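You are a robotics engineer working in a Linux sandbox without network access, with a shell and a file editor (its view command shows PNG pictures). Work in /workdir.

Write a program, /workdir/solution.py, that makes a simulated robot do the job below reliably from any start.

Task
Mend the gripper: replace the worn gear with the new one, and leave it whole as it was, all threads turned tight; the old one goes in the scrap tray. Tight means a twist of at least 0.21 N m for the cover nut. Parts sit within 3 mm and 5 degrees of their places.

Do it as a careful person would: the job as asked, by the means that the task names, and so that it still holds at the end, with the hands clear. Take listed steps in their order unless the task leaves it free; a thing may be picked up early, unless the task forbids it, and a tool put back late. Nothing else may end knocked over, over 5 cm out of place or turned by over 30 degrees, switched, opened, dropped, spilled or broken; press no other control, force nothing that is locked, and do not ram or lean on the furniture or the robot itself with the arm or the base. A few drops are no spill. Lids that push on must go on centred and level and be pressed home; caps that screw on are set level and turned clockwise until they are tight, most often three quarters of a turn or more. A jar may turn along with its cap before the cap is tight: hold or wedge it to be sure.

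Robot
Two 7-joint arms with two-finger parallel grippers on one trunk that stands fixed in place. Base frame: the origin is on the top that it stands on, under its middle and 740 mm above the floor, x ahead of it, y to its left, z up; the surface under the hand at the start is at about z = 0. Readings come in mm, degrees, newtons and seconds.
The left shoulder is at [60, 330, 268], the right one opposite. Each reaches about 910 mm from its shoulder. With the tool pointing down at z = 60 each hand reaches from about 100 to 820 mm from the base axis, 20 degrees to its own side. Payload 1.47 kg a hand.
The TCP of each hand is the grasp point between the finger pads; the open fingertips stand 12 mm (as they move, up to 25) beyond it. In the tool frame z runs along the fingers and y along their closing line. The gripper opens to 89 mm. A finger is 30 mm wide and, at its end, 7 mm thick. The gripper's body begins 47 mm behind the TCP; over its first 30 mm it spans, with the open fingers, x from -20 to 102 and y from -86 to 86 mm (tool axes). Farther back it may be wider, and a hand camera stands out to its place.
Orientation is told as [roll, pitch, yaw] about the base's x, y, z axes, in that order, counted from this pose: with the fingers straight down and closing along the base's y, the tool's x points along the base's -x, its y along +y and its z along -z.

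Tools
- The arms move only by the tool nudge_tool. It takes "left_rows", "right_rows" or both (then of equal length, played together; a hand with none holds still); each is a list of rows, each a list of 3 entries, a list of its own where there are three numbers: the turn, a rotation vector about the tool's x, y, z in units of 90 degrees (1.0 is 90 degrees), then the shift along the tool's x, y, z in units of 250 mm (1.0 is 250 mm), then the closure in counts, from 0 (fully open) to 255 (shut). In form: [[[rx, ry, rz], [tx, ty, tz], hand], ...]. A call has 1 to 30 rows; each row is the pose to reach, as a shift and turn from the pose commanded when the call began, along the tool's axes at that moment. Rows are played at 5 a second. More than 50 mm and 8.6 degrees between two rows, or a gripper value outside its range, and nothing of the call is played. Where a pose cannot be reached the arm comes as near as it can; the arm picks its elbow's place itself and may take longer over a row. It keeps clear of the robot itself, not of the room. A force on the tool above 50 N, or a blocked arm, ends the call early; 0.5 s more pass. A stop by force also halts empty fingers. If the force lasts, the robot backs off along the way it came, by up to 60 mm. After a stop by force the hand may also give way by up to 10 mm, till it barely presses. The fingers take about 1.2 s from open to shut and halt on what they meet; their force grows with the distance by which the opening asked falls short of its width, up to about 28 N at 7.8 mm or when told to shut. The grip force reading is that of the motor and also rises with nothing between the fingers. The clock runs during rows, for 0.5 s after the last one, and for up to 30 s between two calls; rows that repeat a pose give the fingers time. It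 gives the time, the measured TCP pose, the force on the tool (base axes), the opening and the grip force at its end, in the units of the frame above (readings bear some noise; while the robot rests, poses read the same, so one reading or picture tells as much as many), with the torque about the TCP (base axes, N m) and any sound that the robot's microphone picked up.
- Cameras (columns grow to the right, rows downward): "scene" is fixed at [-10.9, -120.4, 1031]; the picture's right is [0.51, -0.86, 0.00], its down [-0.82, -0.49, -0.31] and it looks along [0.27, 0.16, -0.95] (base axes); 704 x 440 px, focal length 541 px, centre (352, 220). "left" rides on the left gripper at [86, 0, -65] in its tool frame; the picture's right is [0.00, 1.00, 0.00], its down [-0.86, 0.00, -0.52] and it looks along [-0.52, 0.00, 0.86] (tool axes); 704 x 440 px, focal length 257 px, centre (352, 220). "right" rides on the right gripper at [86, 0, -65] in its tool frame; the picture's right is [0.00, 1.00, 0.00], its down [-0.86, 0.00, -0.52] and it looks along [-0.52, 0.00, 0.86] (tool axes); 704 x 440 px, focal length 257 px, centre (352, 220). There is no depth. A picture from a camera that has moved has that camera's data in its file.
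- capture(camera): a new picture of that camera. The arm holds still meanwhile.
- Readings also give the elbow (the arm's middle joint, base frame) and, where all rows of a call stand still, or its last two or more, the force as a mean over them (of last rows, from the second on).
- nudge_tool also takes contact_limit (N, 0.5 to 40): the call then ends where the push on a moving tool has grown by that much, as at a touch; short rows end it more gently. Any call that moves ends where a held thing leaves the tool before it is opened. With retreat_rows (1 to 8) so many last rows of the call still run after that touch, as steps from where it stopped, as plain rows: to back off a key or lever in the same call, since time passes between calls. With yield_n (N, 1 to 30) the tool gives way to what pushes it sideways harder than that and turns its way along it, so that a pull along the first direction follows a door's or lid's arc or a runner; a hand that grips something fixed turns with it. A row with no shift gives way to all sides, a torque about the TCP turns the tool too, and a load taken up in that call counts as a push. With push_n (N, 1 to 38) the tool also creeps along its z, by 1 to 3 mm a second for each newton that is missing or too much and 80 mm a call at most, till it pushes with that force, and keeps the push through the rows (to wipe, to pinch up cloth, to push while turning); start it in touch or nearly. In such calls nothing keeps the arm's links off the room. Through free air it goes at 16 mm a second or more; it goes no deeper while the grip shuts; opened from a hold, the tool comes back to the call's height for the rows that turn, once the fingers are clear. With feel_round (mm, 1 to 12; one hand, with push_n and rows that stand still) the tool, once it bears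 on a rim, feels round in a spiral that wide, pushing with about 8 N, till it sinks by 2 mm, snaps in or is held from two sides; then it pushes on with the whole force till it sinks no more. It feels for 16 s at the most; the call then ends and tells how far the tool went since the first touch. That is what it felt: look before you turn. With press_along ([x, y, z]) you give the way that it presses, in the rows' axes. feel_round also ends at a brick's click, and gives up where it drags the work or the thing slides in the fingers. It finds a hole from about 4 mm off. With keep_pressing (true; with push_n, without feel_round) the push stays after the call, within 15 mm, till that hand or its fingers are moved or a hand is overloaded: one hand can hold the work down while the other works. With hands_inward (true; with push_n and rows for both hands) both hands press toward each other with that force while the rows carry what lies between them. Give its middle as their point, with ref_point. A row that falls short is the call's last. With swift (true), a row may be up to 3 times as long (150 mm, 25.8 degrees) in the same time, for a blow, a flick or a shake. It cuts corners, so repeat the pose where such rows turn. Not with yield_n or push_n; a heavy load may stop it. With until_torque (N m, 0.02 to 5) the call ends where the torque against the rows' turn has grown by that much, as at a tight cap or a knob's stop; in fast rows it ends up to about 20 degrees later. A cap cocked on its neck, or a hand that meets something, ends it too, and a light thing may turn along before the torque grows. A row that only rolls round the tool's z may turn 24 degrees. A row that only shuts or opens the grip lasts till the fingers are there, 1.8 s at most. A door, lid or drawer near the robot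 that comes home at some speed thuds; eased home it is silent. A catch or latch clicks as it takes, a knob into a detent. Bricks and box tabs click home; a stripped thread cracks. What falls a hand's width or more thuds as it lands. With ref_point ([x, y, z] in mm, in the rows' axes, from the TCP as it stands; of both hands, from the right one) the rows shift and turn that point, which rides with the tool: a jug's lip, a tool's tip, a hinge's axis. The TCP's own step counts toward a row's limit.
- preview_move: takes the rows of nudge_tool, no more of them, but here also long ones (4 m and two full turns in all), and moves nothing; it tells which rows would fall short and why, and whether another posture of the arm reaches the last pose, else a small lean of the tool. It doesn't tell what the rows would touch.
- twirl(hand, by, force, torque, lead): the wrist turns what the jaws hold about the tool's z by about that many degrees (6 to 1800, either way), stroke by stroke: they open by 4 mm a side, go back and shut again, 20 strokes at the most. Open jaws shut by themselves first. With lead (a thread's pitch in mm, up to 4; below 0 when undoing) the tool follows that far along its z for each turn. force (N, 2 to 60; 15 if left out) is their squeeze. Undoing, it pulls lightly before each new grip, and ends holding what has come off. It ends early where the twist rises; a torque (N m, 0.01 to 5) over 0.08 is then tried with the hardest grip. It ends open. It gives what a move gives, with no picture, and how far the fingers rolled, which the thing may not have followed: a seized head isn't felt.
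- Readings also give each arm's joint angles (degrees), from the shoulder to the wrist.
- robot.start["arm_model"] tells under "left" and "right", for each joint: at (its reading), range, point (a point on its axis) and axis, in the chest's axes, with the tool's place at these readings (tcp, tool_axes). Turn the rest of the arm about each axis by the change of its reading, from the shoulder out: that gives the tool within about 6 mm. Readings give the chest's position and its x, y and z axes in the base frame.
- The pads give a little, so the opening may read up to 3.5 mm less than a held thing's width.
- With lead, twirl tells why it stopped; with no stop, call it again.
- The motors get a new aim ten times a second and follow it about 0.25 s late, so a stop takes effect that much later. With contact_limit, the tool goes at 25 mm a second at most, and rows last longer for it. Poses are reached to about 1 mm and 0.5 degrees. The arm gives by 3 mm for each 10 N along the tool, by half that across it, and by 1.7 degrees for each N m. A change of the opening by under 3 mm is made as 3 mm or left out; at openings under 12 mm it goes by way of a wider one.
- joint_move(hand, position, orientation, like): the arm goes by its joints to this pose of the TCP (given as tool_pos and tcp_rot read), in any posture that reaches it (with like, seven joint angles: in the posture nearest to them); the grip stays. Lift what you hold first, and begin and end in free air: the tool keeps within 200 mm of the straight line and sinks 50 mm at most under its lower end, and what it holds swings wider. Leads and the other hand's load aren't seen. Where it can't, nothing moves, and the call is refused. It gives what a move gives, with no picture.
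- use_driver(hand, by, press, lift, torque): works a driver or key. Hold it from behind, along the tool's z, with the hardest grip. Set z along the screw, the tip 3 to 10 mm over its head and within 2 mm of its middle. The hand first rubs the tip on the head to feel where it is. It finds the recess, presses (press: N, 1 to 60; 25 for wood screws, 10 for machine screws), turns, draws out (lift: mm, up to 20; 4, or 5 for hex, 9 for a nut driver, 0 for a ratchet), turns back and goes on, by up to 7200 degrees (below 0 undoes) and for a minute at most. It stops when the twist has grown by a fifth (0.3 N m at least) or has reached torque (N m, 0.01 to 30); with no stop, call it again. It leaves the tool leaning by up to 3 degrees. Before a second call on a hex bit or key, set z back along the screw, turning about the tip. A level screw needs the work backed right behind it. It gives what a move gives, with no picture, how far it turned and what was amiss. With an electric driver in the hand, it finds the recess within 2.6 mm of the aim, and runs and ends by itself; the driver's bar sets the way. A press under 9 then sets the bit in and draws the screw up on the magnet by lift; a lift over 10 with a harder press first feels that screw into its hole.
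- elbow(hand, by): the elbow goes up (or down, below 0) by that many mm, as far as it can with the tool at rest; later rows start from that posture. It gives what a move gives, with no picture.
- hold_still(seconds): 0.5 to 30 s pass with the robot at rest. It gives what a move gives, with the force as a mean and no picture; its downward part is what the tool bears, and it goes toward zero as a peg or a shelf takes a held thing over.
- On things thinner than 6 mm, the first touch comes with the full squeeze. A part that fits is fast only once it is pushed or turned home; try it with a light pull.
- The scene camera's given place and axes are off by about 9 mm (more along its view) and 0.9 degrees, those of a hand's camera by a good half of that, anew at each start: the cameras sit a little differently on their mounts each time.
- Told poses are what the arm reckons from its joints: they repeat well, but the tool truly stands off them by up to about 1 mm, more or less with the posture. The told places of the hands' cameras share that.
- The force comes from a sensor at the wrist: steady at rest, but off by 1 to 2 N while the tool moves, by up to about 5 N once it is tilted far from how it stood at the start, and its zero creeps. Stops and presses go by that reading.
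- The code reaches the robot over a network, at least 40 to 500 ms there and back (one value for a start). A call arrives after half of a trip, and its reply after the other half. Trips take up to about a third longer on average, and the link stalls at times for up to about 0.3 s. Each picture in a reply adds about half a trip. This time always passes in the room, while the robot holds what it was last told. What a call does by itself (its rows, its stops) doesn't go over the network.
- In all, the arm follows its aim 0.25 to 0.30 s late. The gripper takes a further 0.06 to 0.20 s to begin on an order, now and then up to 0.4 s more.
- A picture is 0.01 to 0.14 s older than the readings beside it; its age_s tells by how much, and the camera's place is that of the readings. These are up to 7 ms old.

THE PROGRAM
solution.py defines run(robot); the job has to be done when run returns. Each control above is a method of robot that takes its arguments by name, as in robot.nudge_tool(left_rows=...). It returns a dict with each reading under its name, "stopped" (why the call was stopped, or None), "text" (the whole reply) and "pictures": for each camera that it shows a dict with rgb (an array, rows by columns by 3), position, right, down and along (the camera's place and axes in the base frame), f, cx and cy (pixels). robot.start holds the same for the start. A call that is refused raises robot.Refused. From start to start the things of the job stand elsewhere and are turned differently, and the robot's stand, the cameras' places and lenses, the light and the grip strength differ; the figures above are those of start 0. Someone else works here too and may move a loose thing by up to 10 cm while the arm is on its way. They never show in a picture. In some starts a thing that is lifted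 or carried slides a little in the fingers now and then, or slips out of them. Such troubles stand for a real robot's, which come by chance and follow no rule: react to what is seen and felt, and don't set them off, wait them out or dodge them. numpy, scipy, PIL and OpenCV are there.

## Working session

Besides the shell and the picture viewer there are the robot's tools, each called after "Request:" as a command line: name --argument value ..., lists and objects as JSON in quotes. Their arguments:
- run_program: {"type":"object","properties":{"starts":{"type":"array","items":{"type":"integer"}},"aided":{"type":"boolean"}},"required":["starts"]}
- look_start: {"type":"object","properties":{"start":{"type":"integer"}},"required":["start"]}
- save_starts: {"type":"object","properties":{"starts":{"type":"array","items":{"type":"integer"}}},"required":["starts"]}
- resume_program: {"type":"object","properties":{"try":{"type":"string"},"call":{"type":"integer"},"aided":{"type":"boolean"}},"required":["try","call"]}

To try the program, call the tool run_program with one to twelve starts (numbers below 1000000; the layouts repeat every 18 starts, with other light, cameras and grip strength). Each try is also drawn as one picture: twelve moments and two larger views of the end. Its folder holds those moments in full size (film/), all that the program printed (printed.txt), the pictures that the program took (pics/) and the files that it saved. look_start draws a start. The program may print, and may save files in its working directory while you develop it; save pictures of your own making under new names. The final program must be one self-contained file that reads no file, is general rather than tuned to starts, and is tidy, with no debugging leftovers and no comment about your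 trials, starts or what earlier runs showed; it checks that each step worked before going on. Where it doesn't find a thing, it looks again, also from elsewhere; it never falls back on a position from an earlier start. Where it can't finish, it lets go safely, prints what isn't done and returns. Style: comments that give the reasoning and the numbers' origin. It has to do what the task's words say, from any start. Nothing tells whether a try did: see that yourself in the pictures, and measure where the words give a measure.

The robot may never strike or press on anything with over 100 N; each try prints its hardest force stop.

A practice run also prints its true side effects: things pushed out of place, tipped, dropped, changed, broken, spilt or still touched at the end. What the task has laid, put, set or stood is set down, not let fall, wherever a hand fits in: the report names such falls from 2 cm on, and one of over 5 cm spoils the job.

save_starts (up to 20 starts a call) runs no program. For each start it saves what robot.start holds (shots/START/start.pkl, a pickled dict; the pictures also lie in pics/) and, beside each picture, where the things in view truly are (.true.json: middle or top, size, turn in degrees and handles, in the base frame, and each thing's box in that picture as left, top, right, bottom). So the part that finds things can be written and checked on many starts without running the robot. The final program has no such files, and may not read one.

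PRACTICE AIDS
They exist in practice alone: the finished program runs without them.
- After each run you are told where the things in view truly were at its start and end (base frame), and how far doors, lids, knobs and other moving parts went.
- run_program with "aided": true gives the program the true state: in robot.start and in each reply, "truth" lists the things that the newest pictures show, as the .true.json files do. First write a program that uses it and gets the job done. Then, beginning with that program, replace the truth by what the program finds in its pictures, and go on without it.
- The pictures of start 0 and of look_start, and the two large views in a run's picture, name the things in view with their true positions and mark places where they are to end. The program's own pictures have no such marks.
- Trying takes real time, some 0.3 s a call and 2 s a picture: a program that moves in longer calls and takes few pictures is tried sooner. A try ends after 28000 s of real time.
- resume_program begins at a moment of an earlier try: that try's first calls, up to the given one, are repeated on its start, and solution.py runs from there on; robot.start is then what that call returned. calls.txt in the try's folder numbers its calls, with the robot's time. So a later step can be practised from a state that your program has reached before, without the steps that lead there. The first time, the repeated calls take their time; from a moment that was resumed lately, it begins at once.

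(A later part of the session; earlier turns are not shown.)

```bash
cd /workdir; cat dev/p4_job.py | sed -n 1,420p
```

```text
# ---------------------------------------------------------------------------- the things

LOOK_UP = 115.0                 # TCP above a part's foot for a close look; clears the fixture too
CARRY_LOW = 38.0                # a carried part's foot clears the tray's rim (30) ...
CARRY_HIGH = FIXTURE_TOP + 8    # ... and the fixture only where it has to
TRAY_FLOOR = 4.0
TIGHT = 0.26                    # N m: the 0.21 asked for, and the wrist sensor's error
THREAD_PITCH = 1.0
THREAD_TURN = 360 * (THREAD_START - NUT_SEAT) / THREAD_PITCH
HAND_RADIUS = 95.0              # the gripper's body spans 86 mm to either side
POST_CLEARANCE = 160.0          # nearer to the trunk's post than this x, the forearm would meet it
TIPPING_LEAN = 20.0             # the camera, 86 mm out, then still clears the table
ATTEMPTS = 6


class Thing:
    """Something loose, with the pose where it was last seen or put.
    It looks the same after a turn by `period`; None stands for any turn."""

    def __init__(self, name, colour, size, height, model, period):
        self.name, self.colour, self.size, self.height = name, colour, np.array(size), height
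        self.model, self.period = model, period
        self.oblong = size[0] != size[1]
        self.radius = math.hypot(*size) / 2 if self.oblong else size[0] / 2
        self.pose = None

    def distance(self, places):
        """Level distance from its outline; 0 within it."""
        local = (places[..., :2] - self.pose[:2]) @ rot_z(self.pose[5])[:2, :2]
        if self.oblong:
            return np.linalg.norm(np.maximum(abs(local) - self.size / 2, 0), axis=-1)
        return np.maximum(np.linalg.norm(local, axis=-1) - self.radius, 0)


class Part(Thing):
    """Gripped by something round, `width` across, with the fingertips `tip` above its foot.
    In the gripper it sits at `y` and height `seat`, on a pin or studs that end at `entry`."""

    def __init__(self, name, colour, size, height, model, period, width, tip, y, seat, entry):
        super().__init__(name, colour, size, height, model, period)
        self.width, self.grip_height = width, tip + tip_reach(width)
        self.y, self.seat, self.entry = y, seat, entry
        self.in_hand = None             # its place and axes in the tool's frame


def make_gear(name, colour):
    return Part(name, colour, (35, 35), 8, GEAR, 30, width=18, tip=12, y=0, seat=GEAR_SEAT, entry=PIN_TOP)


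def make_nut(name, stud):
    return Part(name, "brass", (28, 28), 12, NUT, None, width=27.5, tip=3.5, y=stud, seat=NUT_SEAT, entry=STUD_TOP)


class Job:
    def __init__(self, robot):
        self.hands = [Hand(robot, "left"), Hand(robot, "right")]
        self.main = self.helper = self.fixture = self.first_phase = None
        self.table = np.zeros(GRID_SHAPE, bool)         # where bare table has been seen
        self.tray = Thing("scrap tray", "red", (100, 130), 22, TRAY, 180)
        self.cover = Part("cover", "teal", (76, 146), 5, COVER, 180,
                          width=36, tip=7.5, y=0, seat=COVER_SEAT, entry=STUD_TOP)
        self.worn, self.new = make_gear("worn gear", "brass"), make_gear("new gear", "grey")
        self.nuts = [make_nut("first nut", STUDS[0]), make_nut("second nut", STUDS[1])]
        self.things = [self.tray, self.cover, self.worn, self.new, *self.nuts]
        self.obstructed = []                            # places and yaws where fingers met something

    def other(self, hand):
        return self.helper if hand is self.main else self.main

    # ------------------------------------------------------------------------ places

    def on_fixture(self, y, z, turn=0.0):
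        return level_pose(self.fixture[:3] + rot_z(self.fixture[5]) @ (0, y, 0), self.fixture[2] + z,
                          self.fixture[5] + turn)

    def home(self, part):
        return self.on_fixture(part.y, part.seat)

    def from_fixture(self, places):
        """Level distance from the fixture's outline; 0 within it."""
        local = (np.asarray(places)[..., :2] - self.fixture[:2]) @ rot_z(self.fixture[5])[:2, :2]
        return np.linalg.norm(local - np.clip(local, *FIXTURE_EXTENT), axis=-1)

    def room(self, but):
        """For each grid cell, the distance to anything but bare table and that one thing."""
        free = self.table.copy()
        if but.pose is not None:
            free |= but.distance(GRID) < 25             # what it hides, seen aslant
        others = [thing.distance(GRID) for thing in self.things if thing is not but and thing.pose is not None]
        return np.min([depth_within(tidied(free, cv2.MORPH_CLOSE, 5)), self.from_fixture(GRID), *others], axis=0)

    def headroom(self):
        """For each grid cell, the distance to what may be tall, like the leaflet: any large
        patch that is neither bare table nor one of the job's things."""
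        known = [self.from_fixture(GRID), *(thing.distance(GRID) for thing in self.things if thing.pose is not None)]
        low = tidied(self.table, cv2.MORPH_OPEN, 7) | (np.min(known, axis=0) < 25)
        return depth_within(tidied(low, cv2.MORPH_CLOSE, 15))

    def free_spot(self, part, hand, lean=0.0, wanted=50.0):
        """A pose on bare table, near to the fixture, with room for the part and the open
        fingers; if it can be had, as much room as wanted."""
        def distance(place):
            return np.linalg.norm(GRID - place[:2], axis=2)

        def lack(values, wanted):
            return 5 * np.maximum(wanted - values, 0)
        room, headroom = self.room(part), self.headroom()
        usable = hand.reaches(GRID, lean) & (depth_within(self.main.reaches(GRID)) > 15)
        usable &= (GRID[..., 0] > POST_CLEARANCE) & (headroom > HAND_RADIUS)
        cost = distance(self.home(part)) + distance(hand.p) + lack(GRID[..., 0], POST_CLEARANCE + 25)
        cost += lack(headroom, HAND_RADIUS + 35) + lack(distance(self.rest_spot(self.helper)), 260)
        # An oblong part counts as two discs, one round each of its ends. The open fingers need
        # 45 mm unless the hand is free to choose its yaw, which a leaning one is not.
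        needed = max(12 + (part.size[0] / math.sqrt(2) if part.oblong else part.radius), 45 if lean else 0)
        yaws = self.fixture[5] + np.array([0, 90]) if part.oblong and not lean else [self.held_pose(hand)[5]]
        options = []
        for yaw in yaws:
            end = rot_z(yaw)[:2, 1] * (part.size[1] - part.size[0]) / 2
            space = np.minimum(room[cell_of(GRID + end)], room[cell_of(GRID - end)])
            costs = np.where(usable & (space > needed), cost + 3 * lack(space, wanted), np.inf)
            options.append((costs.min(), level_pose(GRID.reshape(-1, 2)[costs.argmin()], 0, yaw)))
        least, pose = min(options, key=lambda option: option[0])
        if least == np.inf:
            raise GiveUp(f"there is no room to lay down the {part.name}")
        return pose

    def route(self, hand, spot, lean):
        """Places from the held part to that spot, round a corner if that keeps it over bare
        table: whatever falls there stays upright and harms nothing."""
        start, end = self.held_pose(hand)[:2], spot[:2]
        room, headroom = self.room(hand.held), self.headroom()

        def cost(line):
            cells = cell_of(line)
            barred = ~hand.reaches(line, np.linspace(hand.lean, lean, len(line)))
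            barred |= (headroom[cells] < HAND_RADIUS) | (line[:, 0] < POST_CLEARANCE)
            weights = 1 + 10 * (room[cells] < hand.held.radius + 5) + 100 * barred
            return np.linalg.norm(np.diff(line, axis=0), axis=1) @ weights[1:]
        offsets = np.linspace(-0.5, 0.5, 11) * apart(start, end)
        corners = [(start + end) / 2 + offset for offset in itertools.product(offsets, offsets)]
        return min((np.vstack([np.linspace(start, corner, 30), np.linspace(corner, end, 30)]) for corner in corners),
                   key=cost)

    def lookout(self, hand, place, z):
        """The nearest spot to that place, at height z, where the hand is free to turn."""
        usable = hand.reaches(GRID) & (GRID[..., 0] > POST_CLEARANCE) & (self.headroom() > HAND_RADIUS + 10)
        distances = np.where(usable, np.linalg.norm(GRID - place[:2], axis=2), np.inf)
        return hand.drawn_in(at_height(GRID.reshape(-1, 2)[distances.argmin()], z), z)

    def approach(self, hand, place, yaw, lean=0.0):
        """Travels there; over the top, if the straight way leads past something tall."""
        way = self.headroom()[cell_of(np.linspace(hand.p, place, 40))]
        if way.min() < min(way[0], way[-1], HAND_RADIUS) - 15:
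            hand.go([hand.drawn_in(hand.p, HIGH)])
        hand.travel(place, yaw, lean)

    def rest_spot(self, hand):
        """High up and far from the fixture, but well within the table: walls stand at its edges."""
        contours = cv2.findContours(np.uint8(self.table), cv2.RETR_EXTERNAL, cv2.CHAIN_APPROX_SIMPLE)[0]
        edge = np.float32(GRID_CORNER + GRID_STEP * cv2.convexHull(max(contours, key=cv2.contourArea))[..., ::-1])

        def merit(spot):
            inside = cv2.pointPolygonTest(edge, (spot[0], spot[1]), True)
            return apart(spot, self.fixture) - 5 * max(0, 150 - inside)
        return max((at_height(hand.shoulder + rot_z(angle) @ (290, 0, 0), HIGH) for angle in range(-40, 41, 5)),
                   key=merit)

    def rest(self, hand):
        spot = self.rest_spot(hand)
        hand.travel(spot, hand.facing(spot) - hand.sign * 130)      # the camera on the robot's side

    def roomiest(self, hand, thing, place, yaws):
        """Of these yaws at that place, the one with room for the open fingers and for the
        gripper's body, which is felt for at the corners of its outline."""
        room, headroom = self.room(thing), self.headroom()
        probes = np.array([(0, 30), (0, -30), (102, 30), (102, -30), (0, 86), (0, -86), (-45, 0)])

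        def merit(yaw):
            spots = place[:2] + probes @ tool_axes(yaw)[:2, :2].T
            fingers = min(room[cell_of(spots[:2])].min(), 15)
            body = min(headroom[cell_of(spots[2:])].min(), 20) + min(self.from_fixture(spots[2:]).min(), 15) / 2
            met = sum(apart(place, where) < 10 and abs(wrap(yaw - tried, 180)) < 25 for where, tried in self.obstructed)
            awkward = hand.turn_to(place, yaw)[0] if hand.held else wrap(yaw - hand.facing(place))
            return 4 * fingers + 2 * body - abs(awkward) / 10 - 60 * met
        return max(yaws, key=merit)

    def sidestep(self, part, yaw):
        """The pads are 30 mm wide, so they can take a part well off their middle. Gives the
        shift that keeps the open fingers' corners off what the part lies next to."""
        room, axes, half = self.room(part), tool_axes(yaw), part.width / 2
        corners = np.array(list(itertools.product((-16, 16), (-half - 19, -half, half, half + 19), [0]))) @ axes.T
        return max((step * axes[:, 0] for step in (0, -5, 5, -10, 10)),
                   key=lambda shift: min(room[cell_of(part.pose[:3] + corners + shift)].min(), 3))

    def stance(self, hand, thing):
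        """Yaw and lean for gripping a thing where it lies."""
        facing, lean = hand.facing(thing.pose), hand.lean_for(thing.pose)
        if lean > 0 or thing is self.tray:
            return facing, lean
        turns = np.arange(-120, 121, 15)
        if thing.oblong:                # the wrist must also reach the yaw that puts it back
            turns = wrap(thing.pose[5] - self.fixture[5]) / 2 + np.arange(-45, 46, 15)
        return self.roomiest(hand, thing, thing.pose, facing + turns), 0.0

    # ------------------------------------------------------------------------ looking

    def look(self, hand):
        shot = Shot(hand)
        self.table |= shot.mask("table", 0)
        return shot

    def overviews(self):
        """Takes both hands from one wide view to the next, and gives the pictures of each."""
        # From these spots before the shoulders the two cameras cover the table's whole width.
        for x, y, turn in ((260, 190, 135), (260, 190, 45), (300, 260, -45)):
            for hand in self.hands:
                spot = np.array([x, hand.sign * y, HIGH])
                hand.travel(spot, hand.facing(spot) - hand.sign * turn)
            yield [self.look(hand) for hand in self.hands]
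            if self.fixture is not None:        # its outer ends show better from the places of rest
                for hand in self.hands:
                    self.rest(hand)
                yield [self.look(hand) for hand in self.hands]

    def survey(self):
        """Finds the fixture, the tray and the new gear from high up, and shares out the work."""
        for shots in self.overviews():
            if self.fixture is None:
                self.fixture = self.spot_fixture(shots)
            for thing, shot in itertools.product((self.tray, self.new), shots):
                if thing.pose is None:
                    thing.pose = self.spot(shot, thing)
            if all(pose is not None for pose in (self.fixture, self.tray.pose, self.new.pose)):
                break
        else:
            raise GiveUp("the gripper, the tray or the new gear is not to be seen")

        def margin(hand):
            distances = [apart(self.home(nut), hand.shoulder) for nut in self.nuts]
            return min(min(distances) - NEAR, FAR - max(distances), FAR - apart(self.tray.pose, hand.shoulder))
        self.helper, self.main = sorted(self.hands, key=margin)
        if margin(self.main) < 0:
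            raise GiveUp("neither arm reaches both the gripper and the tray")
        self.rest(self.helper)
        self.fixture = self.calibrate(self.main, WHOLE, ((0, 220, -120), (-62, 125, -110), (62, 125, -30),
                                                         (-90, 150, 30), (62, 150, 110), (0, 125, 70)))
        for part in (self.cover, self.worn, *self.nuts):
            part.pose = self.home(part)
        self.first_phase = self.mesh_phase()

    def spot_fixture(self, shots):
        """The leaflet shows it too, but only the real one fits the model at its true size."""
        fits = [fit([shot], WHOLE, pose + (0, 0, 0, 0, 0, turn), (15, 15, 10, 2, 2, 6), (14, 8, 4, 2, 1.5))
                for shot in shots for pose in shot.blobs("teal", COVER_SEAT + 5, self.cover.size)
                for turn in (0, 180)]
        pose, _, support = max(fits, key=lambda result: result[2], default=(None, None, 0))
        return level_pose(pose, 0, pose[5]) if support > 0.6 else None

    def calibrate(self, hand, model, views):
        """Turning the hand over the fixture moves the camera's error round, but not the
        fixture: so one fit to all the views (y, height, turn) gives both. Gives the fixture's pose."""
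        # The told camera places are off by about 5 mm and half a degree. From high up that
        # misplaces the fixture by up to 25 mm, while a fit finds home from 15 mm off.
        guesses = [self.fixture + (x, y, 0, 0, 0, 0) for x, y in itertools.product((0, -15, 15), repeat=2)]
        for rise in (0, 40):
            shots = []
            for y, z, turn in views:
                place = self.on_fixture(y, z + rise)[:3]
                hand.travel(place, hand.facing(place) + hand.sign * turn)
                shots.append(self.look(hand))
            fits = [fit(shots, model, guess, (10, 10, 0.5, 0, 0, 3), (24, 16, 8, 4, 2, 1.5, 1.5), (6, 6, 6, 1, 1, 1))
                    for guess in guesses]
            pose, mount, support = max(fits, key=lambda result: result[2])
            if support > model.enough:
                hand.mount = mount
                return pose
        raise GiveUp(f"the {hand.side} camera's pictures do not fit the gripper")

    def measure(self, shot, thing, pose, slack=3.0):
        """The pose of a thing that stands level within slack of that pose, and the fit's support."""
        reaches = (3 + 2 * slack, 4, 2, 1.5)
        if thing.model is GEAR:         # one tooth looks like the next: try all phases first
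            shifts, reaches = np.arange(-slack, slack + 1, 1.5), (2, 1.5, 1.5)
            pose = best_of([shot], GEAR, [pose + (x, y, 0, 0, 0, turn) for x, y, turn
                                          in itertools.product(shifts, shifts, range(-15, 15, 5))])
        pose, _, support = fit([shot], thing.model, pose, (5, 5, 0, 0, 0, 8 if thing.period else 0), reaches)
        return pose, support

    def spot(self, shot, thing, sure=False):
        """The thing's pose on the table, from that picture; None if it is not there."""
        others = [other for other in self.things if other is not thing and other.pose is not None]
        poses = [pose for pose in shot.blobs(thing.colour, thing.height, thing.size)
                 if all(apart(pose, other.pose) > 15 for other in others if other.colour == thing.colour)
                 and min(apart(pose, hand.shoulder) for hand in self.hands) < FAR]
        if thing.pose is not None:
            poses.sort(key=lambda pose: apart(pose, thing.pose))
        for pose in poses:
            pose, support = self.measure(shot, thing, pose)
            if support > thing.model.enough or sure and support > FAINT and apart(pose, thing.pose) < 15:
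                if thing.oblong and thing.pose is not None:         # keep track of which end is which
                    pose[5] = thing.pose[5] + wrap(pose[5] - thing.pose[5], 180)
                return pose
        return None

    def find(self, hand, thing):
        """Looks at a thing from close by till it is where the hand expects it, since others
        move things. Gives False if it has got out of this hand's reach."""
        height = CARRY_LOW + hand.held.grip_height if hand.held else LOOK_UP
        wider_views = [(120, 0), (120, 100), (220, -100)]       # rise and turn; they span a 10 cm move
        misses, sure = 0, False
        for _ in range(10):
            if not hand.reaches(thing.pose, hand.lean_for(thing.pose)):
                return False
            if misses:
                rise, turn = wider_views[misses - 1]
                place = self.lookout(hand, thing.pose, height + rise)
                self.approach(hand, place, hand.facing(place) + turn)
            else:
                self.approach(hand, at_height(thing.pose, height), *self.stance(hand, thing))
            pose = self.spot(self.look(hand), thing, sure)
            if pose is None:
                misses += 1
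                if misses > len(wider_views):
                    if thing is self.tray:
                        break
                    self.salvage(hand, thing)       # it may have toppled, or the light is poor
                    misses, sure = 0, True
                continue
            settled = misses == 0 and apart(pose, thing.pose) < 15
            thing.pose, misses = pose, 0
            if settled:
                return True
        raise GiveUp(f"the {thing.name} is not to be found")

    def hunt(self, hand, part):
        """The pose of a part that has fallen near its last one. Its height and tilt are not
        known, so it takes three pictures; a second round from higher up sees farther."""
        twins = [twin.pose for twin in self.things if twin is not part and twin.pose is not None
                 and (twin.model is part.model or twin.colour == part.colour)]
        for z in (170, 290):
            place, shots = self.lookout(hand, part.pose, z), []
            for turn in (-70, 0, 70):
                self.approach(hand, place, hand.facing(place) + turn)
                shots.append(Shot(hand))
            pose = fit_top(shots, part, twins)
            if pose is None and part.model.discs:
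                # Its colour also shows on its twins, on the fixture and in the leaflet's pictures,
                # which seem to lie on the table behind it.
                others, headroom = [np.linalg.norm(GRID - twin[:2], axis=2) for twin in twins], self.headroom()
                sights = [headroom[cell_of(GRID + share * (place[:2] - GRID))] for share in np.arange(0, 1, 0.05)]
                clearance = np.min([self.from_fixture(GRID) + 20, *sights, *others], axis=0)
                pose = fit_body(shots, part, clearance > 22)
            if pose is not None:
                if part.oblong:         # keep track of which end is which
                    pose[5] = part.pose[5] + wrap(pose[5] - part.pose[5], 180)
                return pose
        if self.from_fixture(part.pose) == 0:       # back in its dark place it hardly shows: touch has to tell
            return self.on_fixture(part.y, THREAD_START if part.model is NUT else part.seat)
        raise GiveUp(f"the {part.name} is not to be found")

    def held_pose(self, hand):
        place, axes = hand.held.in_hand
        return pose_of(hand.p + hand.R @ place, hand.R @ axes)

    def note_grip(self, hand, part, pose):
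        hand.held, part.pose = part, None
        part.in_hand = hand.R.T @ (pose[:3] - hand.p), hand.R.T @ axes_of(pose)

    def sits_in_hand(self, hand):
        """Whether a picture shows the held part where it was gripped, to about 2 mm."""
        part, pose, shot = hand.held, self.held_pose(hand), Shot(hand)
        seen, _, support = fit([shot], part.model, pose, (3, 3, 2, 3, 3, 5 if part.period else 0), (6, 3, 2, 1.5))
        if part.oblong:                 # its round hub may turn in the fingers; the long edges tell by how much
            pose[5] = seen[5]
            self.note_grip(hand, part, pose)
        edges, pixels, _ = shot.trace(part.model, pose)
        moved = shot.project(edges[:, :3] @ axes_of(seen).T + seen[:3]) - pixels
        # So near, a millimetre is over two pixels, and the hand's shadow swallows half of the edges.
        return support > 0.42 and np.sqrt((moved ** 2).sum(axis=1).mean()) < 4.5

    def sits_home(self, part):
        """Whether a look from above shows the part in its place, rather than stuck higher up.
        The pin or the studs fix it sideways, so one picture tells its height."""
        hand, home = self.main, self.home(part)
        hand.travel(at_height(home, part.seat + LOOK_UP - 20), hand.facing(home))
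        shot, fits = Shot(hand), []
        for rise in (0, 5, 10):
            pose = best_of([shot], part.model, [home + (0, 0, rise, 0, 0, turn)
                                                for turn in (range(-15, 15, 5) if part.model is GEAR else [0])])
            fits.append(fit([shot], part.model, pose, (0.5, 0.5, 3, 0, 0, 3 if part.period else 0), (4, 2, 1.5)))
        pose, _, support = max(fits, key=lambda result: result[2])
        return support > 0.4 and np.linalg.norm(pose[:3] - home[:3]) < 2.5      # within the 3 mm allowed

    # ------------------------------------------------------------------------ handling

    def reach_for(self, hand, part, yaw, lean=0.0):
        """Brings the open fingers round the part. Gives False if they meet something."""
        # If tool or part is aslant, a finger's lower corner drops by half its width times the sine.
        tip = part.grip_height - tip_reach(part.width) + 13 * math.sin(math.radians(lean + tilt_of(part.pose)))
        place = part.pose[:3] + tip * axes_of(part.pose)[:, 2] - tip_reach(part.width) * tool_axes(yaw, lean)[:, 2]
        if part.pose[2] < 5:
            place += self.sidestep(part, yaw)
        hand.open(part.width + 20)
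        hand.travel(at_height(place, max(place[2] + 30, LOOK_UP)), yaw, lean)
        if hand.follow([place], yaw, lean, step=5, contact_limit=8):
            self.obstructed.append((part.pose, yaw))
            return False
        return True

    def grip(self, hand, part, yaw, lean=0.0):
        """Gives whether the fingers hold the part."""
        if self.reach_for(hand, part, yaw, lean):
            hand.shut()
            if -4 < hand.opening - part.width < 2:      # the pads give by up to 3.5 mm
                centred = part.pose[:3] - hand.R[:, 1] * ((part.pose[:3] - hand.p) @ hand.R[:, 1])
                self.note_grip(hand, part, np.r_[centred, part.pose[3:]])
                return True
        self.let_go(hand, part)
        return False
```

```bash
cd /workdir; cat dev/p4_job.py | sed -n 420,830p
```

```text
        return False

    def let_go(self, hand, part):
        hand.open(part.width + 20)
        hand.go([at_height(hand.p, max(LOOK_UP, hand.p[2] + 45))], step=20)

    def pick(self, part):
        """The main hand takes a part from the table, upright. What it cannot reach so is
        first laid within its reach."""
        for _ in range(ATTEMPTS):
            if not (self.main.reaches(part.pose) and self.find(self.main, part) and self.main.reaches(part.pose)):
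                self.bring_near(part)
            elif self.grip(self.main, part, self.main.yaw):
                if abs(part.in_hand[0][0]) < 3:
                    return
                self.put_aside(self.main)       # where there is room to take it by its middle
        raise GiveUp(f"the {part.name} cannot be gripped")

    def call_in(self, hand):
        """The other hand makes way. The helper's camera is calibrated when it is first needed."""
        self.rest(self.other(hand))
        if not hand.mount.any():
            self.calibrate(hand, PLATE, ((0, 200, -90), (0, 140, 0), (0, 140, 90)))

    def bring_near(self, part):
        hand = self.main if apart(part.pose, self.main.shoulder) < NEAR else self.helper
        if hand is self.helper:
            self.call_in(hand)
        if self.find(hand, part):
            yaw, lean = self.stance(hand, part)
            if self.grip(hand, part, yaw, lean):
                self.put_aside(hand, lean)
        if hand is self.helper:
            self.rest(hand)

    def lift_out(self, hand):
        """Straight up till the held part is off its pin or studs, and gently: it may bind."""
        rise = CARRY_HIGH - self.held_pose(hand)[2]
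        if rise > 2 and hand.shift(rise, step=3, contact_limit=15):
            raise GiveUp(f"the {hand.held.name} is stuck")

    def carry(self, hand, spot, yaw, lean=0.0):
        """Takes the held part over that spot, no higher than it must be, lest it fall far."""
        line = self.route(hand, spot, lean)
        over = self.from_fixture(line) < max(hand.held.radius, 30) + 8
        heights = np.where(over[:-1] | over[1:], CARRY_HIGH, CARRY_LOW)
        rise = heights[0] - self.held_pose(hand)[2]
        if abs(rise) > 2:
            hand.go([hand.p + rise * UP], step=15)
        if heights[0] < heights[-1] and abs(wrap(yaw - hand.yaw)) > 30:     # a long turn is made low down
            hand.go([hand.aim_p], yaw)
        offset = tool_axes(yaw, lean) @ hand.held.in_hand[0]
        way = [at_height(place, z) - offset for *ends, z in zip(line, line[1:], heights) for place in ends]
        hand.go(way, yaw, lean, step=20)

    def lower(self, hand, foot):
        """Down till the held part touches. Gives how far above that height its foot is then."""
        def gap():
            return self.held_pose(hand)[2] - foot
        # On the move the force reads up to 2 N amiss, so 3.5 N is the lightest sure touch.
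        if gap() < 26 or not hand.shift(14 - gap(), step=5, contact_limit=5):
            hand.shift(-5 - gap(), step=2, contact_limit=3.5)
        return gap()

    def lay_down(self, hand, lean=0.0):
        """Sets the held part on bare table."""
        part = hand.held
        for _ in range(ATTEMPTS):
            spot = self.free_spot(part, hand, lean)
            yaws = hand.facing(spot) + np.array([0] if lean else range(-120, 121, 15))
            if part.oblong:
                yaws = hand.yaw + spot[5] - self.held_pose(hand)[5] + np.array([0, 180])
            self.carry(hand, spot, self.roomiest(hand, part, spot, yaws), lean)
            if self.lower(hand, 0) < 13:        # it may have slid down by the fingers' overlap
                pose = self.held_pose(hand)
                part.pose = level_pose(pose, 0, pose[5])
                self.let_go(hand, part)
                return
            self.table[np.linalg.norm(GRID - spot[:2], axis=2) < part.radius + 20] = False     # taken since
        raise GiveUp(f"the {part.name} finds no bare table")

    def put_aside(self, hand, lean=0.0):
        """Sees to it that the held part ends on the table."""
        try:
            if self.from_fixture(hand.p) == 0:
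                self.lift_out(hand)
            self.lay_down(hand, lean)
        except Dropped:
            self.retrieve(hand)

    def retrieve(self, hand):
        """After a slip: gets the part back onto the table, upright."""
        part = hand.held
        part.pose, hand.held = self.held_pose(hand), None
        hand.go([at_height(hand.p, max(hand.p[2], LOOK_UP))], step=20)
        self.salvage(hand, part)

    def salvage(self, hand, part):
        for _ in range(2 * ATTEMPTS):
            hand.open(FULL_OPENING)
            expected, part.pose = part.pose, self.hunt(hand, part)
            if apart(part.pose, expected) > 70:         # too far off to be measured well
                continue
            height, tilt = part.pose[2], tilt_of(part.pose)
            if tilt < 7 and height < 2.5 or part is self.worn and self.within_tray(part):
                part.pose = level_pose(part.pose, 0, part.pose[5])
                return
            if part.model is NUT and math.dist(part.pose[:3], self.on_fixture(part.y, THREAD_START)[:3]) < 3:
                self.unscrew(part, THREAD_START)        # back on its stud, where the thread may have caught it
                return
            tumbled = tilt > 25 and part.model.discs
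            able = [each for each in self.hands
                    if each.reaches(part.pose, TIPPING_LEAN if tumbled else each.lean_for(part.pose))]
            if not able or self.headroom()[cell_of(part.pose)] < 45:
                break
            if hand not in able:
                self.call_in(able[0])
                self.salvage(able[0], part)
                self.rest(self.helper)
                return
            if tumbled:
                self.tip_up(hand, part)
                continue
            yaw, lean = self.stance(hand, part)
            if self.grip(hand, part, yaw, lean):
                self.put_aside(hand, lean)
                return
        raise GiveUp(f"the fallen {part.name} cannot be set upright")

    def tip_up(self, hand, part):
        """Takes a tumbled part by its rim and sets it down with the hand swung over. The
        gripper's body clears the table from TIPPING_LEAN on the camera's side to 60 degrees on the
        other; that swing topples the part at least into its next resting tilt."""
        axis, tilt = axes_of(part.pose)[:, 2], tilt_of(part.pose)
        radius, foot, top = part.model.discs[0]
        middle = part.pose[:3] + axis * (foot + top) / 2
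        yaw = bearing(axis) + 180 if tilt < 170 else self.stance(hand, part)[0]
        camera = middle + tool_axes(yaw) @ (100, 0, 0)
        lean = TIPPING_LEAN if min(self.from_fixture(camera), self.headroom()[cell_of(camera)]) > 25 else 0
        # For gripping and carrying it counts as an upright lump as wide as that rim.
        lowest = min(z * axis[2] - r * math.hypot(*axis[:2]) for r, *ends in part.model.discs for z in ends)
        lump = copy(part)
        lump.pose, lump.width = level_pose(middle, max(part.pose[2] + lowest, 0)), 2 * radius
        lump.grip_height = max(middle[2] - lump.pose[2] - 11, 2) + tip_reach(lump.width)
        part.pose = None
        if not self.grip(hand, lump, yaw, lean):
            part.pose = lump.pose
            return
        with suppress(Dropped):
            # The hand swings across the arm's direction, which keeps the wrist in mid range.
            spot, headroom = self.free_spot(lump, hand, wanted=140), self.headroom()
            yaws = hand.facing(spot) + np.array([-90, 90])
            wrists = np.array([spot[:3] - TOOL_LENGTH * tool_axes(yaw, -60)[:, 2] for yaw in yaws])
            yaw = yaws[np.minimum(headroom[cell_of(wrists)], self.from_fixture(wrists)).argmax()]
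            self.carry(hand, spot, yaw, lean)
            lean = max(lean - tilt, -60)
            place = at_height(spot, 45) - tip_reach(lump.width) * tool_axes(yaw, lean)[:, 2]
            hand.follow([place], yaw, lean, contact_limit=10)
            hand.shift(-45, step=2, contact_limit=4)
        part.pose = level_pose(hand.p + tip_reach(lump.width) * hand.R[:, 2])
        self.let_go(hand, lump)

    def within_tray(self, gear):
        """Upright or not. Its middle is 11 mm along its axis, and lies 21 mm high at the most."""
        middle = gear.pose[:3] + 11 * axes_of(gear.pose)[:, 2]
        return self.tray.distance(middle) == 0 and middle[2] < 24

    def take_hold(self, part):
        """Grips the cover or a gear where it sits in the gripper."""
        hand = self.main
        for _ in range(ATTEMPTS):
            part.pose = self.home(part)
            if self.grip(hand, part, hand.facing(part.pose)):
                return
        raise GiveUp(f"the {part.name} cannot be gripped")

    def insert(self, seat, turn, wary):
        """Slides the held part over its pin or studs; if wary, only when the picture shows it
        well gripped. Gives whether it went down to the seat."""
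        hand = self.main
        part = hand.held
        target = self.on_fixture(part.y, seat, turn)

        def hand_yaw():
            """Near the middle of the wrist's range; the cover goes back the same way round."""
            facing = hand.facing(target)
            if part.period is None:
                return facing
            fitting = wrap(hand.yaw + target[5] - self.held_pose(hand)[5] - facing)
            return facing + (fitting if part.oblong and abs(fitting) < ROLL_RANGE else wrap(fitting, part.period))
        self.carry(hand, target, hand_yaw())
        if not self.sits_in_hand(hand) and wary:
            return False
        yaw = hand_yaw()
        # The play is half a millimetre. The joints stick on small moves, so the last errors
        # are taken out while the hand sinks.
        for gap in (8, 5, 2.5):
            place = at_height(target, self.fixture[2] + part.entry + gap) - tool_axes(yaw) @ part.in_hand[0]
            if hand.follow([place], yaw, 0.0, step=3, contact_limit=5):
                break
        if self.lower(hand, target[2]) > 2:
            hand.stay(push_n=6, feel_round=3)
        return self.held_pose(hand)[2] - target[2] < 2

    def set_in(self, part, seat, turn=0.0):
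        """Takes a part from the table into the gripper; the fingers stay on it. If it has slid
        in the fingers or does not go in, it is laid down and gripped anew. Where three fresh
        grips look amiss, the light is more likely at fault: then touch has to decide."""
        for attempt in range(ATTEMPTS):
            try:
                self.pick(part)
                if self.insert(seat, turn, wary=attempt < 3):
                    part.pose = self.on_fixture(part.y, seat, turn)
                    return
                self.put_aside(self.main)
            except Dropped:
                self.retrieve(self.main)
        raise GiveUp(f"the {part.name} does not go into its place")

    # ------------------------------------------------------------------------ the steps

    def centre_on_nut(self, nut, foot):
        hand = self.main
        place = self.on_fixture(nut.y, foot + nut.grip_height)[:3]
        hand.go([place], hand.facing(place), 0.0, step=3)

    def pull_off(self, nut):
        """Tries the nut with a light pull. Gives whether it came off its thread."""
        hand = self.main
        hand.shut()
        unloaded = hand.pull
        # The thread's very end can cling, unless the nut is turned and pulled at once.
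        stopped = (hand.follow([hand.aim_p + 4 * UP], hand.yaw + 60, contact_limit=8)
                   or hand.shift(5, step=2, contact_limit=8))
        if not stopped and hand.pull - unloaded < 4:        # it weighs 0.7 N; the pads slide from 11 N on
            return True
        hand.open(nut.width + 15)
        self.centre_on_nut(nut, THREAD_START)
        return False

    def unscrew(self, nut, foot=NUT_SEAT):
        hand = self.main
        nut.pose = self.on_fixture(nut.y, foot)
        if not self.reach_for(hand, nut, hand.facing(nut.pose)):
            raise GiveUp(f"the fingers do not get round the {nut.name}")
        turned = 360 * (foot - NUT_SEAT) / THREAD_PITCH
        for _ in range(10):             # a call makes over two of the thread's six turns
            left = float(np.clip(THREAD_TURN + 180 - turned, 360, 1800))
            stopped, rolled = hand.twirl(by=-left, force=40, lead=-THREAD_PITCH)
            turned += rolled
            if "still held" in stopped:
                break
            self.centre_on_nut(nut, min(NUT_SEAT + THREAD_PITCH * turned / 360, THREAD_START))
            if turned > THREAD_TURN and self.pull_off(nut):
                break
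        else:
            raise GiveUp(f"the {nut.name} does not come off")
        self.note_grip(hand, nut, level_pose(hand.p, hand.p[2] - nut.grip_height))
        self.put_aside(hand)

    def take_off(self, part):
        self.take_hold(part)
        self.put_aside(self.main)

    def lies_in_tray(self):
        """Whether a look from above shows the worn gear within the tray's rim."""
        hand = self.main
        hand.open(FULL_OPENING)
        if not self.find(hand, self.tray):
            raise GiveUp("the tray is out of reach")
        # Thin lines are left out: along the rim, red and green blend into brown as well.
        brown = tidied(Shot(hand).mask(self.worn.colour, TRAY_FLOOR + self.worn.height), cv2.MORPH_OPEN, 3)
        area = brown[self.tray.distance(GRID) == 0].sum() * GRID_STEP ** 2
        return area > 200               # of its 800 mm2, half may be lost in the hand's shadow

    def scrap_worn_gear(self):
        hand = self.main
        self.take_hold(self.worn)
        for _ in range(ATTEMPTS):
            try:
                if hand.held:
                    self.lift_out(hand)
                else:
                    self.pick(self.worn)
                self.carry(hand, self.tray.pose, *self.stance(hand, self.tray))
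                if not self.find(hand, self.tray):
                    raise GiveUp("the tray is out of reach")
                self.carry(hand, self.tray.pose, *self.stance(hand, self.tray))
                if self.lower(hand, TRAY_FLOOR) > 13:
                    self.put_aside(hand)
                    continue
                self.worn.pose = level_pose(self.held_pose(hand))
                self.let_go(hand, self.worn)
            except Dropped:
                self.retrieve(hand)
            if self.lies_in_tray():
                return
        raise GiveUp("the worn gear does not get into the tray")

    def mesh_phase(self):
        """How far the gear must be turned to suit the racks, told by where the jaws stand."""
        hand, sightings = self.main, []
        for z, turn in ((170, 90), (150, 60), (200, 110)):
            hand.travel(at_height(self.fixture, z), self.fixture[5] - hand.sign * turn)
            shot = Shot(hand)
            poses, _, supports = zip(*(fit([shot], JAW, self.on_fixture(jaw, 0), (4, 4, 0, 0, 0, 0), (8, 4, 2, 1.5))
                                       for jaw in JAWS))
            sightings.append((min(supports), rot_z(self.fixture[5])[:, 1] @ (poses[1] - poses[0])[:3]))
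            if min(supports) > JAW.enough:
                break
        support, span = max(sightings)
        if support < FAINT:
            raise GiveUp("the gripper's jaws are not to be seen")
        return math.degrees((span - (JAWS[1] - JAWS[0])) / 2 / PITCH_RADIUS)

    def install(self, part):
        """Puts in the new gear or the cover."""
        for _ in range(3):
            self.set_in(part, part.seat, self.mesh_phase() if part is self.new else 0.0)
            self.let_go(self.main, part)
            if self.sits_home(part):
                return
            self.take_off(part)
        raise GiveUp(f"the {part.name} does not sit in its place")

    def set_jaws(self):
        """If the racks have been pushed along, the gear drives them back."""
        hand = self.main
        for _ in range(3):
            phase = self.mesh_phase() - self.first_phase
            if abs(math.radians(phase)) * PITCH_RADIUS < 1.5:       # half of the 3 mm allowed
                return
            self.take_hold(self.new)
            hand.follow([hand.aim_p], hand.yaw - phase, until_torque=0.15)
            self.new.pose = self.home(self.new)
            self.let_go(hand, self.new)
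        raise GiveUp("the jaws do not go back to their places")

    def tighten(self, nut):
        """Turns the nut down its stud. Gives whether the wrist has felt the twist twice.
        Over many strokes the fingers may creep off its middle, which feigns a twist; so the
        end is turned in single strokes, each centred anew. A weak grip slips in half of them."""
        turned, felt, stroke = 0.0, 0, 120.0
        for _ in range(30):
            by = stroke if felt else float(np.clip(THREAD_TURN - turned, stroke, 1800))
            stopped, rolled = self.main.twirl(by=by, force=30, lead=THREAD_PITCH, torque=TIGHT)
            turned += rolled
            felt += "torque" in stopped
            self.centre_on_nut(nut, max(THREAD_START - THREAD_PITCH * turned / 360, NUT_SEAT))
            if felt == 2:
                return True
        return False

    def screw_on(self, nut):
        for _ in range(3):
            self.set_in(nut, THREAD_START)
            tight = self.tighten(nut)
            self.let_go(self.main, nut)
            if tight and self.sits_home(nut):
                nut.pose = self.home(nut)
                return
            self.unscrew(nut)
        raise GiveUp(f"the {nut.name} does not get tight")

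    def fetch_new_gear(self):
        """Comes first, so that nothing is taken apart unless the new gear can be had."""
        for _ in range(ATTEMPTS):
            if self.main.reaches(self.new.pose):
                return
            self.bring_near(self.new)
        raise GiveUp("the new gear cannot be brought within reach")

    def steps(self):
        return [("find the things", self.survey),
                ("fetch the new gear", self.fetch_new_gear),
                *((f"take off the {nut.name}", partial(self.unscrew, nut)) for nut in self.nuts),
                ("take off the cover", partial(self.take_off, self.cover)),
                ("scrap the worn gear", self.scrap_worn_gear),
                ("put in the new gear", partial(self.install, self.new)),
                ("check the jaws", self.set_jaws),
                ("put on the cover", partial(self.install, self.cover)),
                *((f"screw on the {nut.name}", partial(self.screw_on, nut)) for nut in self.nuts)]

    def stand_down(self):
        """Ends with nothing held and the hands clear."""
        for hand in self.hands:
            with suppress(GiveUp, hand.robot.Refused):
                if hand.held:
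                    self.put_aside(hand)
            with suppress(GiveUp, hand.robot.Refused):
                if hand.p[2] < LOOK_UP + NUT_SEAT:
                    hand.open(min(hand.opening + 15, FULL_OPENING))
                    hand.go([at_height(hand.p, 250)], step=20)


def run(robot):
    job = Job(robot)
    steps = job.steps()
    try:
        while steps:
            steps[0][1]()
            steps.pop(0)
    except (GiveUp, robot.Refused) as reason:
        print(f"Stopped: {reason}. Not done: {', '.join(name for name, _ in steps)}.")
    job.stand_down()
```

```bash
cd /workdir; cat dev/p1_base.py dev/p3_hand.py dev/p8_inject.py
```

```text
"""Mend the rack gripper: nuts off, cover off, worn gear into the scrap tray, new gear
into mesh, cover on, nuts tight.

All places come from the hand cameras: a thing is spotted by its colour, then a wire model
of it is fitted to the edges in the picture. The same fit calibrates each camera's mount.
Lengths are in mm and angles in degrees. The parts' sizes and colours were measured in
calibrated hand-camera pictures.
"""
import itertools
import math
from contextlib import suppress
from copy import copy
from functools import partial

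import cv2
import numpy as np
from scipy.signal import fftconvolve
from scipy.spatial.transform import Rotation


class GiveUp(Exception):
    """The job cannot be carried on; the text says why."""


class Dropped(GiveUp):
    """The held part has left the fingers; the job goes on if it can be picked up again."""


# ---------------------------------------------------------------------------- geometry

def from_rotvec(degrees):
    return Rotation.from_rotvec(degrees, degrees=True).as_matrix()


def to_rotvec(matrix):
    return Rotation.from_matrix(matrix).as_rotvec(degrees=True)


def rot_z(angle):
    return from_rotvec([0, 0, angle])


def wrap(angle, period=360.0):
    return (angle + period / 2) % period - period / 2


def bearing(vector):
    return math.degrees(math.atan2(vector[1], vector[0]))


def apart(a, b):
    """Level distance between two places."""
    return math.hypot(a[0] - b[0], a[1] - b[1])


def at_height(place, z):
    return np.array([place[0], place[1], z], float)


# A thing's pose is [x, y, z, tilt about x, tilt about y, yaw] of the middle of its foot.

def level_pose(place, z=0.0, yaw=0.0):
    return np.array([place[0], place[1], z, 0, 0, yaw], float)


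def axes_of(pose):
    return from_rotvec([pose[3], pose[4], 0]) @ rot_z(pose[5])


def pose_of(place, axes):
    normal = axes[:, 2]
    tilt = np.degrees([-normal[1], normal[0]])          # good for the small tilts of a grip
    return np.r_[place, tilt, bearing(axes[:, 0])]


def tilt_of(pose):
    return math.hypot(pose[3], pose[4])


def overturned(pose, height):
    """The pose of a thing that stands on its head, with its foot that high on this pose's axis."""
    return np.r_[pose[:3] + height * axes_of(pose)[:, 2], pose[3:5] * (1 - 180 / tilt_of(pose)), 0]


DOWN = np.diag([-1.0, 1.0, -1.0])       # the tool's axes at roll = pitch = yaw = 0
UP = np.array([0.0, 0.0, 1.0])
FULL_OPENING = 88.8


def tool_axes(yaw, lean=0.0):
    """The tool's axes at that yaw, leaning about the fingers' closing line."""
    return rot_z(yaw) @ DOWN @ from_rotvec([0, -lean, 0])


def tip_reach(opening):
    """How far the fingertips stand beyond the TCP; measured by touching the table."""
    return float(np.interp(opening, [0, 19, 33, 54, 70, 89], [25, 25, 24.5, 21.9, 18.5, 12.1]))


# ---------------------------------------------------------------------------- the arms

# Level reach from the shoulder with the tool upright, from the arm's model with a margin.
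# Each degree of lean takes the wrist 4.3 mm outward, and so both limits inward.
NEAR, FAR, GAIN_BY_LEAN, MOST_LEAN = 235.0, 670.0, 4.3, 32.0
ROLL_RANGE = 140.0                      # of the last joint's 175; the elbow's drift takes the rest
WOUND_UP = 168.0                        # of the 175 that joints 1 and 3 have
HIGH = 380.0                            # TCP height well above the leaflet, the tallest thing (265)
TOOL_LENGTH = 210.0                     # from the wrist's middle to the TCP
SHUT = 255


class Hand:
    """One arm, moved in base coordinates."""

    def __init__(self, robot, side):
        self.robot, self.side = robot, side
        self.sign = 1 if side == "left" else -1
        start = robot.start
        self.shoulder = (np.array(start["chest position"]) + np.array(start["chest axes"]).T
                         @ start["arm_model"][side]["point"][0])
        self.closure, self.held = 0, None
        self.read(start)
        self.aim_p, self.aim_R = self.p, self.R
        picture = start["pictures"][side]
        self.camera_place = self.R.T @ (picture["position"] - self.p)
        told_axes = np.c_[picture["right"], picture["down"], picture["along"]]
        self.camera_axes = Rotation.from_matrix(self.R.T @ told_axes).as_matrix()
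        self.mount = np.zeros(6)        # the camera's true shift and turn from that told place
        self.table_tint = None

    def read(self, reply):
        """Takes a reply's readings. Gives why its call stopped, or None."""
        self.p = np.array(reply[self.side + "_tool_pos"], float)
        self.angles = [float(angle) for angle in reply[self.side + "_tcp_rot"]]
        self.R = Rotation.from_euler("xyz", self.angles, degrees=True).as_matrix() @ DOWN
        self.yaw, self.lean = self.angles[2], math.hypot(*self.angles[:2])
        self.opening = float(reply[self.side + "_gripper_width"])
        self.pull = -float(reply[self.side + "_contact_force"][2])
        self.joints = [float(angle) for angle in reply[self.side + "_joint angles"]]
        self.elbow = np.array(reply[self.side + "_elbow"], float)
        return reply.get("stopped")

    def reaches(self, place, lean=0.0):
        """Also for an array of places. Near the other shoulder the arm would have to duck."""
        own, other = (np.linalg.norm(place[..., :2] - self.shoulder[:2] * (1, k), axis=-1) for k in (1, -1))
        wrist = own + GAIN_BY_LEAN * lean
        return (wrist > NEAR - 1) & (wrist < FAR) & (other > 210)

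    def lean_for(self, place):
        return float(np.clip((NEAR - apart(place, self.shoulder)) / GAIN_BY_LEAN, 0, MOST_LEAN))

    def drawn_in(self, place, z):
        """Over that place at height z, or as near to it as the arm's length allows there."""
        far = math.sqrt(FAR ** 2 - (z + TOOL_LENGTH - self.shoulder[2]) ** 2)
        return at_height(self.shoulder + (place[:3] - self.shoulder) * min(1, far / apart(place, self.shoulder)), z)

    def facing(self, place):
        """The yaw with the camera beyond the place: the last joint is then in mid range,
        and a lean takes the wrist straight away from the shoulder."""
        return bearing(place[:2] - self.shoulder[:2]) + 180

    def turn_to(self, place, yaw):
        """The turn to that yaw which suits the last joint, and that joint's angle after it."""
        swing = wrap(self.facing(place) - self.facing(self.p))
        roll = wrap(self.joints[6] + self.sign * (yaw - self.yaw - swing))
        return self.sign * (roll - self.joints[6]) + swing, roll

    def play(self, poses, **options):
        """One call through these poses. Gives why it stopped, or None."""
        rows = [[(to_rotvec(self.aim_R.T @ R) / 90).tolist(), (self.aim_R.T @ (p - self.aim_p) / 250).tolist(),
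                 self.closure] for p, R in poses]
        stopped = self.read(self.robot.nudge_tool(**{self.side + "_rows": rows}, **options))
        # Rows count from the commanded pose, which is never told. The measured one is off it
        # by half a millimetre of stick and slip, so only a part of a small error is believed.
        place, axes = poses[-1]
        trust = 1.0 if stopped or np.linalg.norm(self.p - place) > 1.5 else 0.35
        self.aim_p = place + trust * (self.p - place)
        self.aim_R = axes @ from_rotvec(trust * to_rotvec(axes.T @ self.R))
        if self.held and self.opening < self.held.width / 3:
            print(f"The {self.held.name} has slipped out of the fingers.")
            raise Dropped(f"the {self.held.name} is lost")
        return stopped

    def follow(self, places, yaw=None, lean=None, step=35.0, **options):
        """Along straight lines through the places, by step a row, taking up the yaw and the
        lean (about the fingers' closing line) on the way. Gives why it stopped, or None."""
        first_yaw = bearing(self.aim_R[:, 1]) - 90
        turn = 0.0 if yaw is None else self.turn_to(places[-1], yaw)[0] + wrap(self.yaw - first_yaw)
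        tilt = to_rotvec(tool_axes(first_yaw).T @ self.aim_R)
        change = np.zeros(3) if lean is None else (0, -lean, 0) - tilt
        corners = np.array([self.aim_p, *places], float)
        lengths = np.r_[0, np.cumsum(np.linalg.norm(np.diff(corners, axis=0), axis=1) + 1e-6)]
        # A row may turn by 8.6 degrees at the most.
        count = math.ceil(max(lengths[-1] / step, (abs(turn) + np.linalg.norm(change)) / 7))
        poses = [(np.array([np.interp(share * lengths[-1], lengths, axis) for axis in corners.T]),
                  tool_axes(first_yaw + share * turn) @ from_rotvec(tilt + share * change))
                 for share in np.arange(1, count + 1) / count]
        for first in range(0, count, 24):               # 24 rows stay under half a turn
            chunk = poses[first:first + 24]
            stopped = self.play(chunk + chunk[-1:], **options)      # the arm lags by over a row
            if stopped:
                return stopped
            place, axes = chunk[-1]
            if np.linalg.norm(place - self.p) > 10 or np.linalg.norm(to_rotvec(axes.T @ self.R)) > 1.5:
                return "the arm fell short"
        return None

    def shift(self, rise, **options):
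        """Straight up or down. Gives why it stopped, or None."""
        return self.follow([self.aim_p + rise * UP], **options)

    def use(self, control, **arguments):
        """Calls a control that moves the arm by itself."""
        reply = control(hand=self.side, **arguments)
        self.read(reply)
        self.aim_p, self.aim_R = self.p, self.R
        return reply

    def unwind(self):
        """Where the upper arm passes the upright, joints 1 and 3 can wind against each other up
        to their ends. They are set back high up and near the shoulder, since the tool swings
        meanwhile. Then the hand returns to its place. Gives why it stopped, or None."""
        here, above, outward = self.p, self.drawn_in(self.p, HIGH), self.p - self.shoulder
        near = at_height(self.shoulder + outward * 330 / apart(here, self.shoulder), HIGH)
        self.follow([above])            # as far as the joints let it; drawing in eases them
        self.follow([near])
        elbow_on_top = [-self.sign * bearing(outward), -30, 0, 120, 0, 90, self.joints[6]]      # by the arm's model
        with suppress(self.robot.Refused):
            self.use(self.robot.joint_move, position=near.tolist(), orientation=self.angles, like=elbow_on_top)
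        return self.follow([above]) or self.follow([here], step=5, contact_limit=8)

    def go(self, places, yaw=None, lean=None, step=35.0):
        """A move through free air; if it is stopped, one more try at a creeping pace."""
        stopped = self.follow(places, yaw, lean, step)
        if max(abs(self.joints[0]), abs(self.joints[2])) > WOUND_UP:
            stopped = self.unwind() or stopped
        if stopped:
            rest = [at_height(self.p, max(self.p[2], *(p[2] for p in places))), *places[-2:]]
            stopped = self.follow(rest, yaw, lean, 5.0, contact_limit=15)
            if stopped:
                raise GiveUp(f"the {self.side} arm's way is not free ({stopped})")

    def travel(self, place, yaw=None, lean=0.0):
        """Up, across and down, so that the hand crosses at the greater of the two heights."""
        top = max(self.p[2], place[2])
        if top > self.p[2] + 3:
            self.go([self.drawn_in(self.p, top)])
        self.go([self.drawn_in(place, top), place], yaw, lean)
        if self.elbow[2] < self.shoulder[2] + 100:      # sagging further, it could sweep the table
            self.use(self.robot.elbow, by=200)

    def stay(self, **options):
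        return self.play([(self.aim_p, self.aim_R)] * 2, **options)

    def open(self, opening):
        self.held, self.closure = None, round(SHUT * (1 - opening / FULL_OPENING))
        self.stay()

    def shut(self):
        self.closure = SHUT
        self.stay()

    def twirl(self, **arguments):
        """Gives why it stopped (an empty text for no stop) and how far the fingers rolled."""
        self.held = None
        reply = self.use(self.robot.twirl, **arguments)
        stopped = reply["stopped"] or ""
        self.closure = SHUT if "still held" in stopped else round(SHUT * (1 - self.opening / FULL_OPENING))
        return stopped, abs(float(reply["fingers rolled"]))


# ---- practice only: let go of the held part at random moments of a lift or carry
import os
_RNG = np.random.default_rng(int.from_bytes(os.urandom(4), "little")); _INJ = {"left": 9, "p": 0.2}
_play = Hand.play
def _slippy(self, poses, **options):
    way = np.linalg.norm(poses[-1][0] - self.aim_p)
    ctx = _ST["ctx"][-1] if _ST["ctx"] else ""
    if self.held and _INJ["left"] and way > 10 and ctx in ("lift_out", "carry", "approach") and _RNG.random() < _INJ["p"]:
        _INJ["left"] -= 1
        k = int(_RNG.integers(1, len(poses))); part = self.held
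        wide = round(SHUT * (1 - (part.width + 14) / FULL_OPENING))
        some = (poses + poses[-1:] * 3)[:k + 3]
        rows = [[(to_rotvec(self.aim_R.T @ R) / 90).tolist(), (self.aim_R.T @ (p - self.aim_p) / 250).tolist(),
                 self.closure if i < k - 1 else wide] for i, (p, R) in enumerate(some[:30])]
        self.read(self.robot.nudge_tool(**{self.side + "_rows": rows}))
        self.closure = wide; self.aim_p, self.aim_R = self.p, self.R
        _log("INJECT", part.name, ctx, k, len(poses)); print(f"inj {_ST['n']} {part.name} {ctx};", end=" ")
        raise Dropped(f"the {part.name} is lost")
    return _play(self, poses, **options)
Hand.play = _slippy
```

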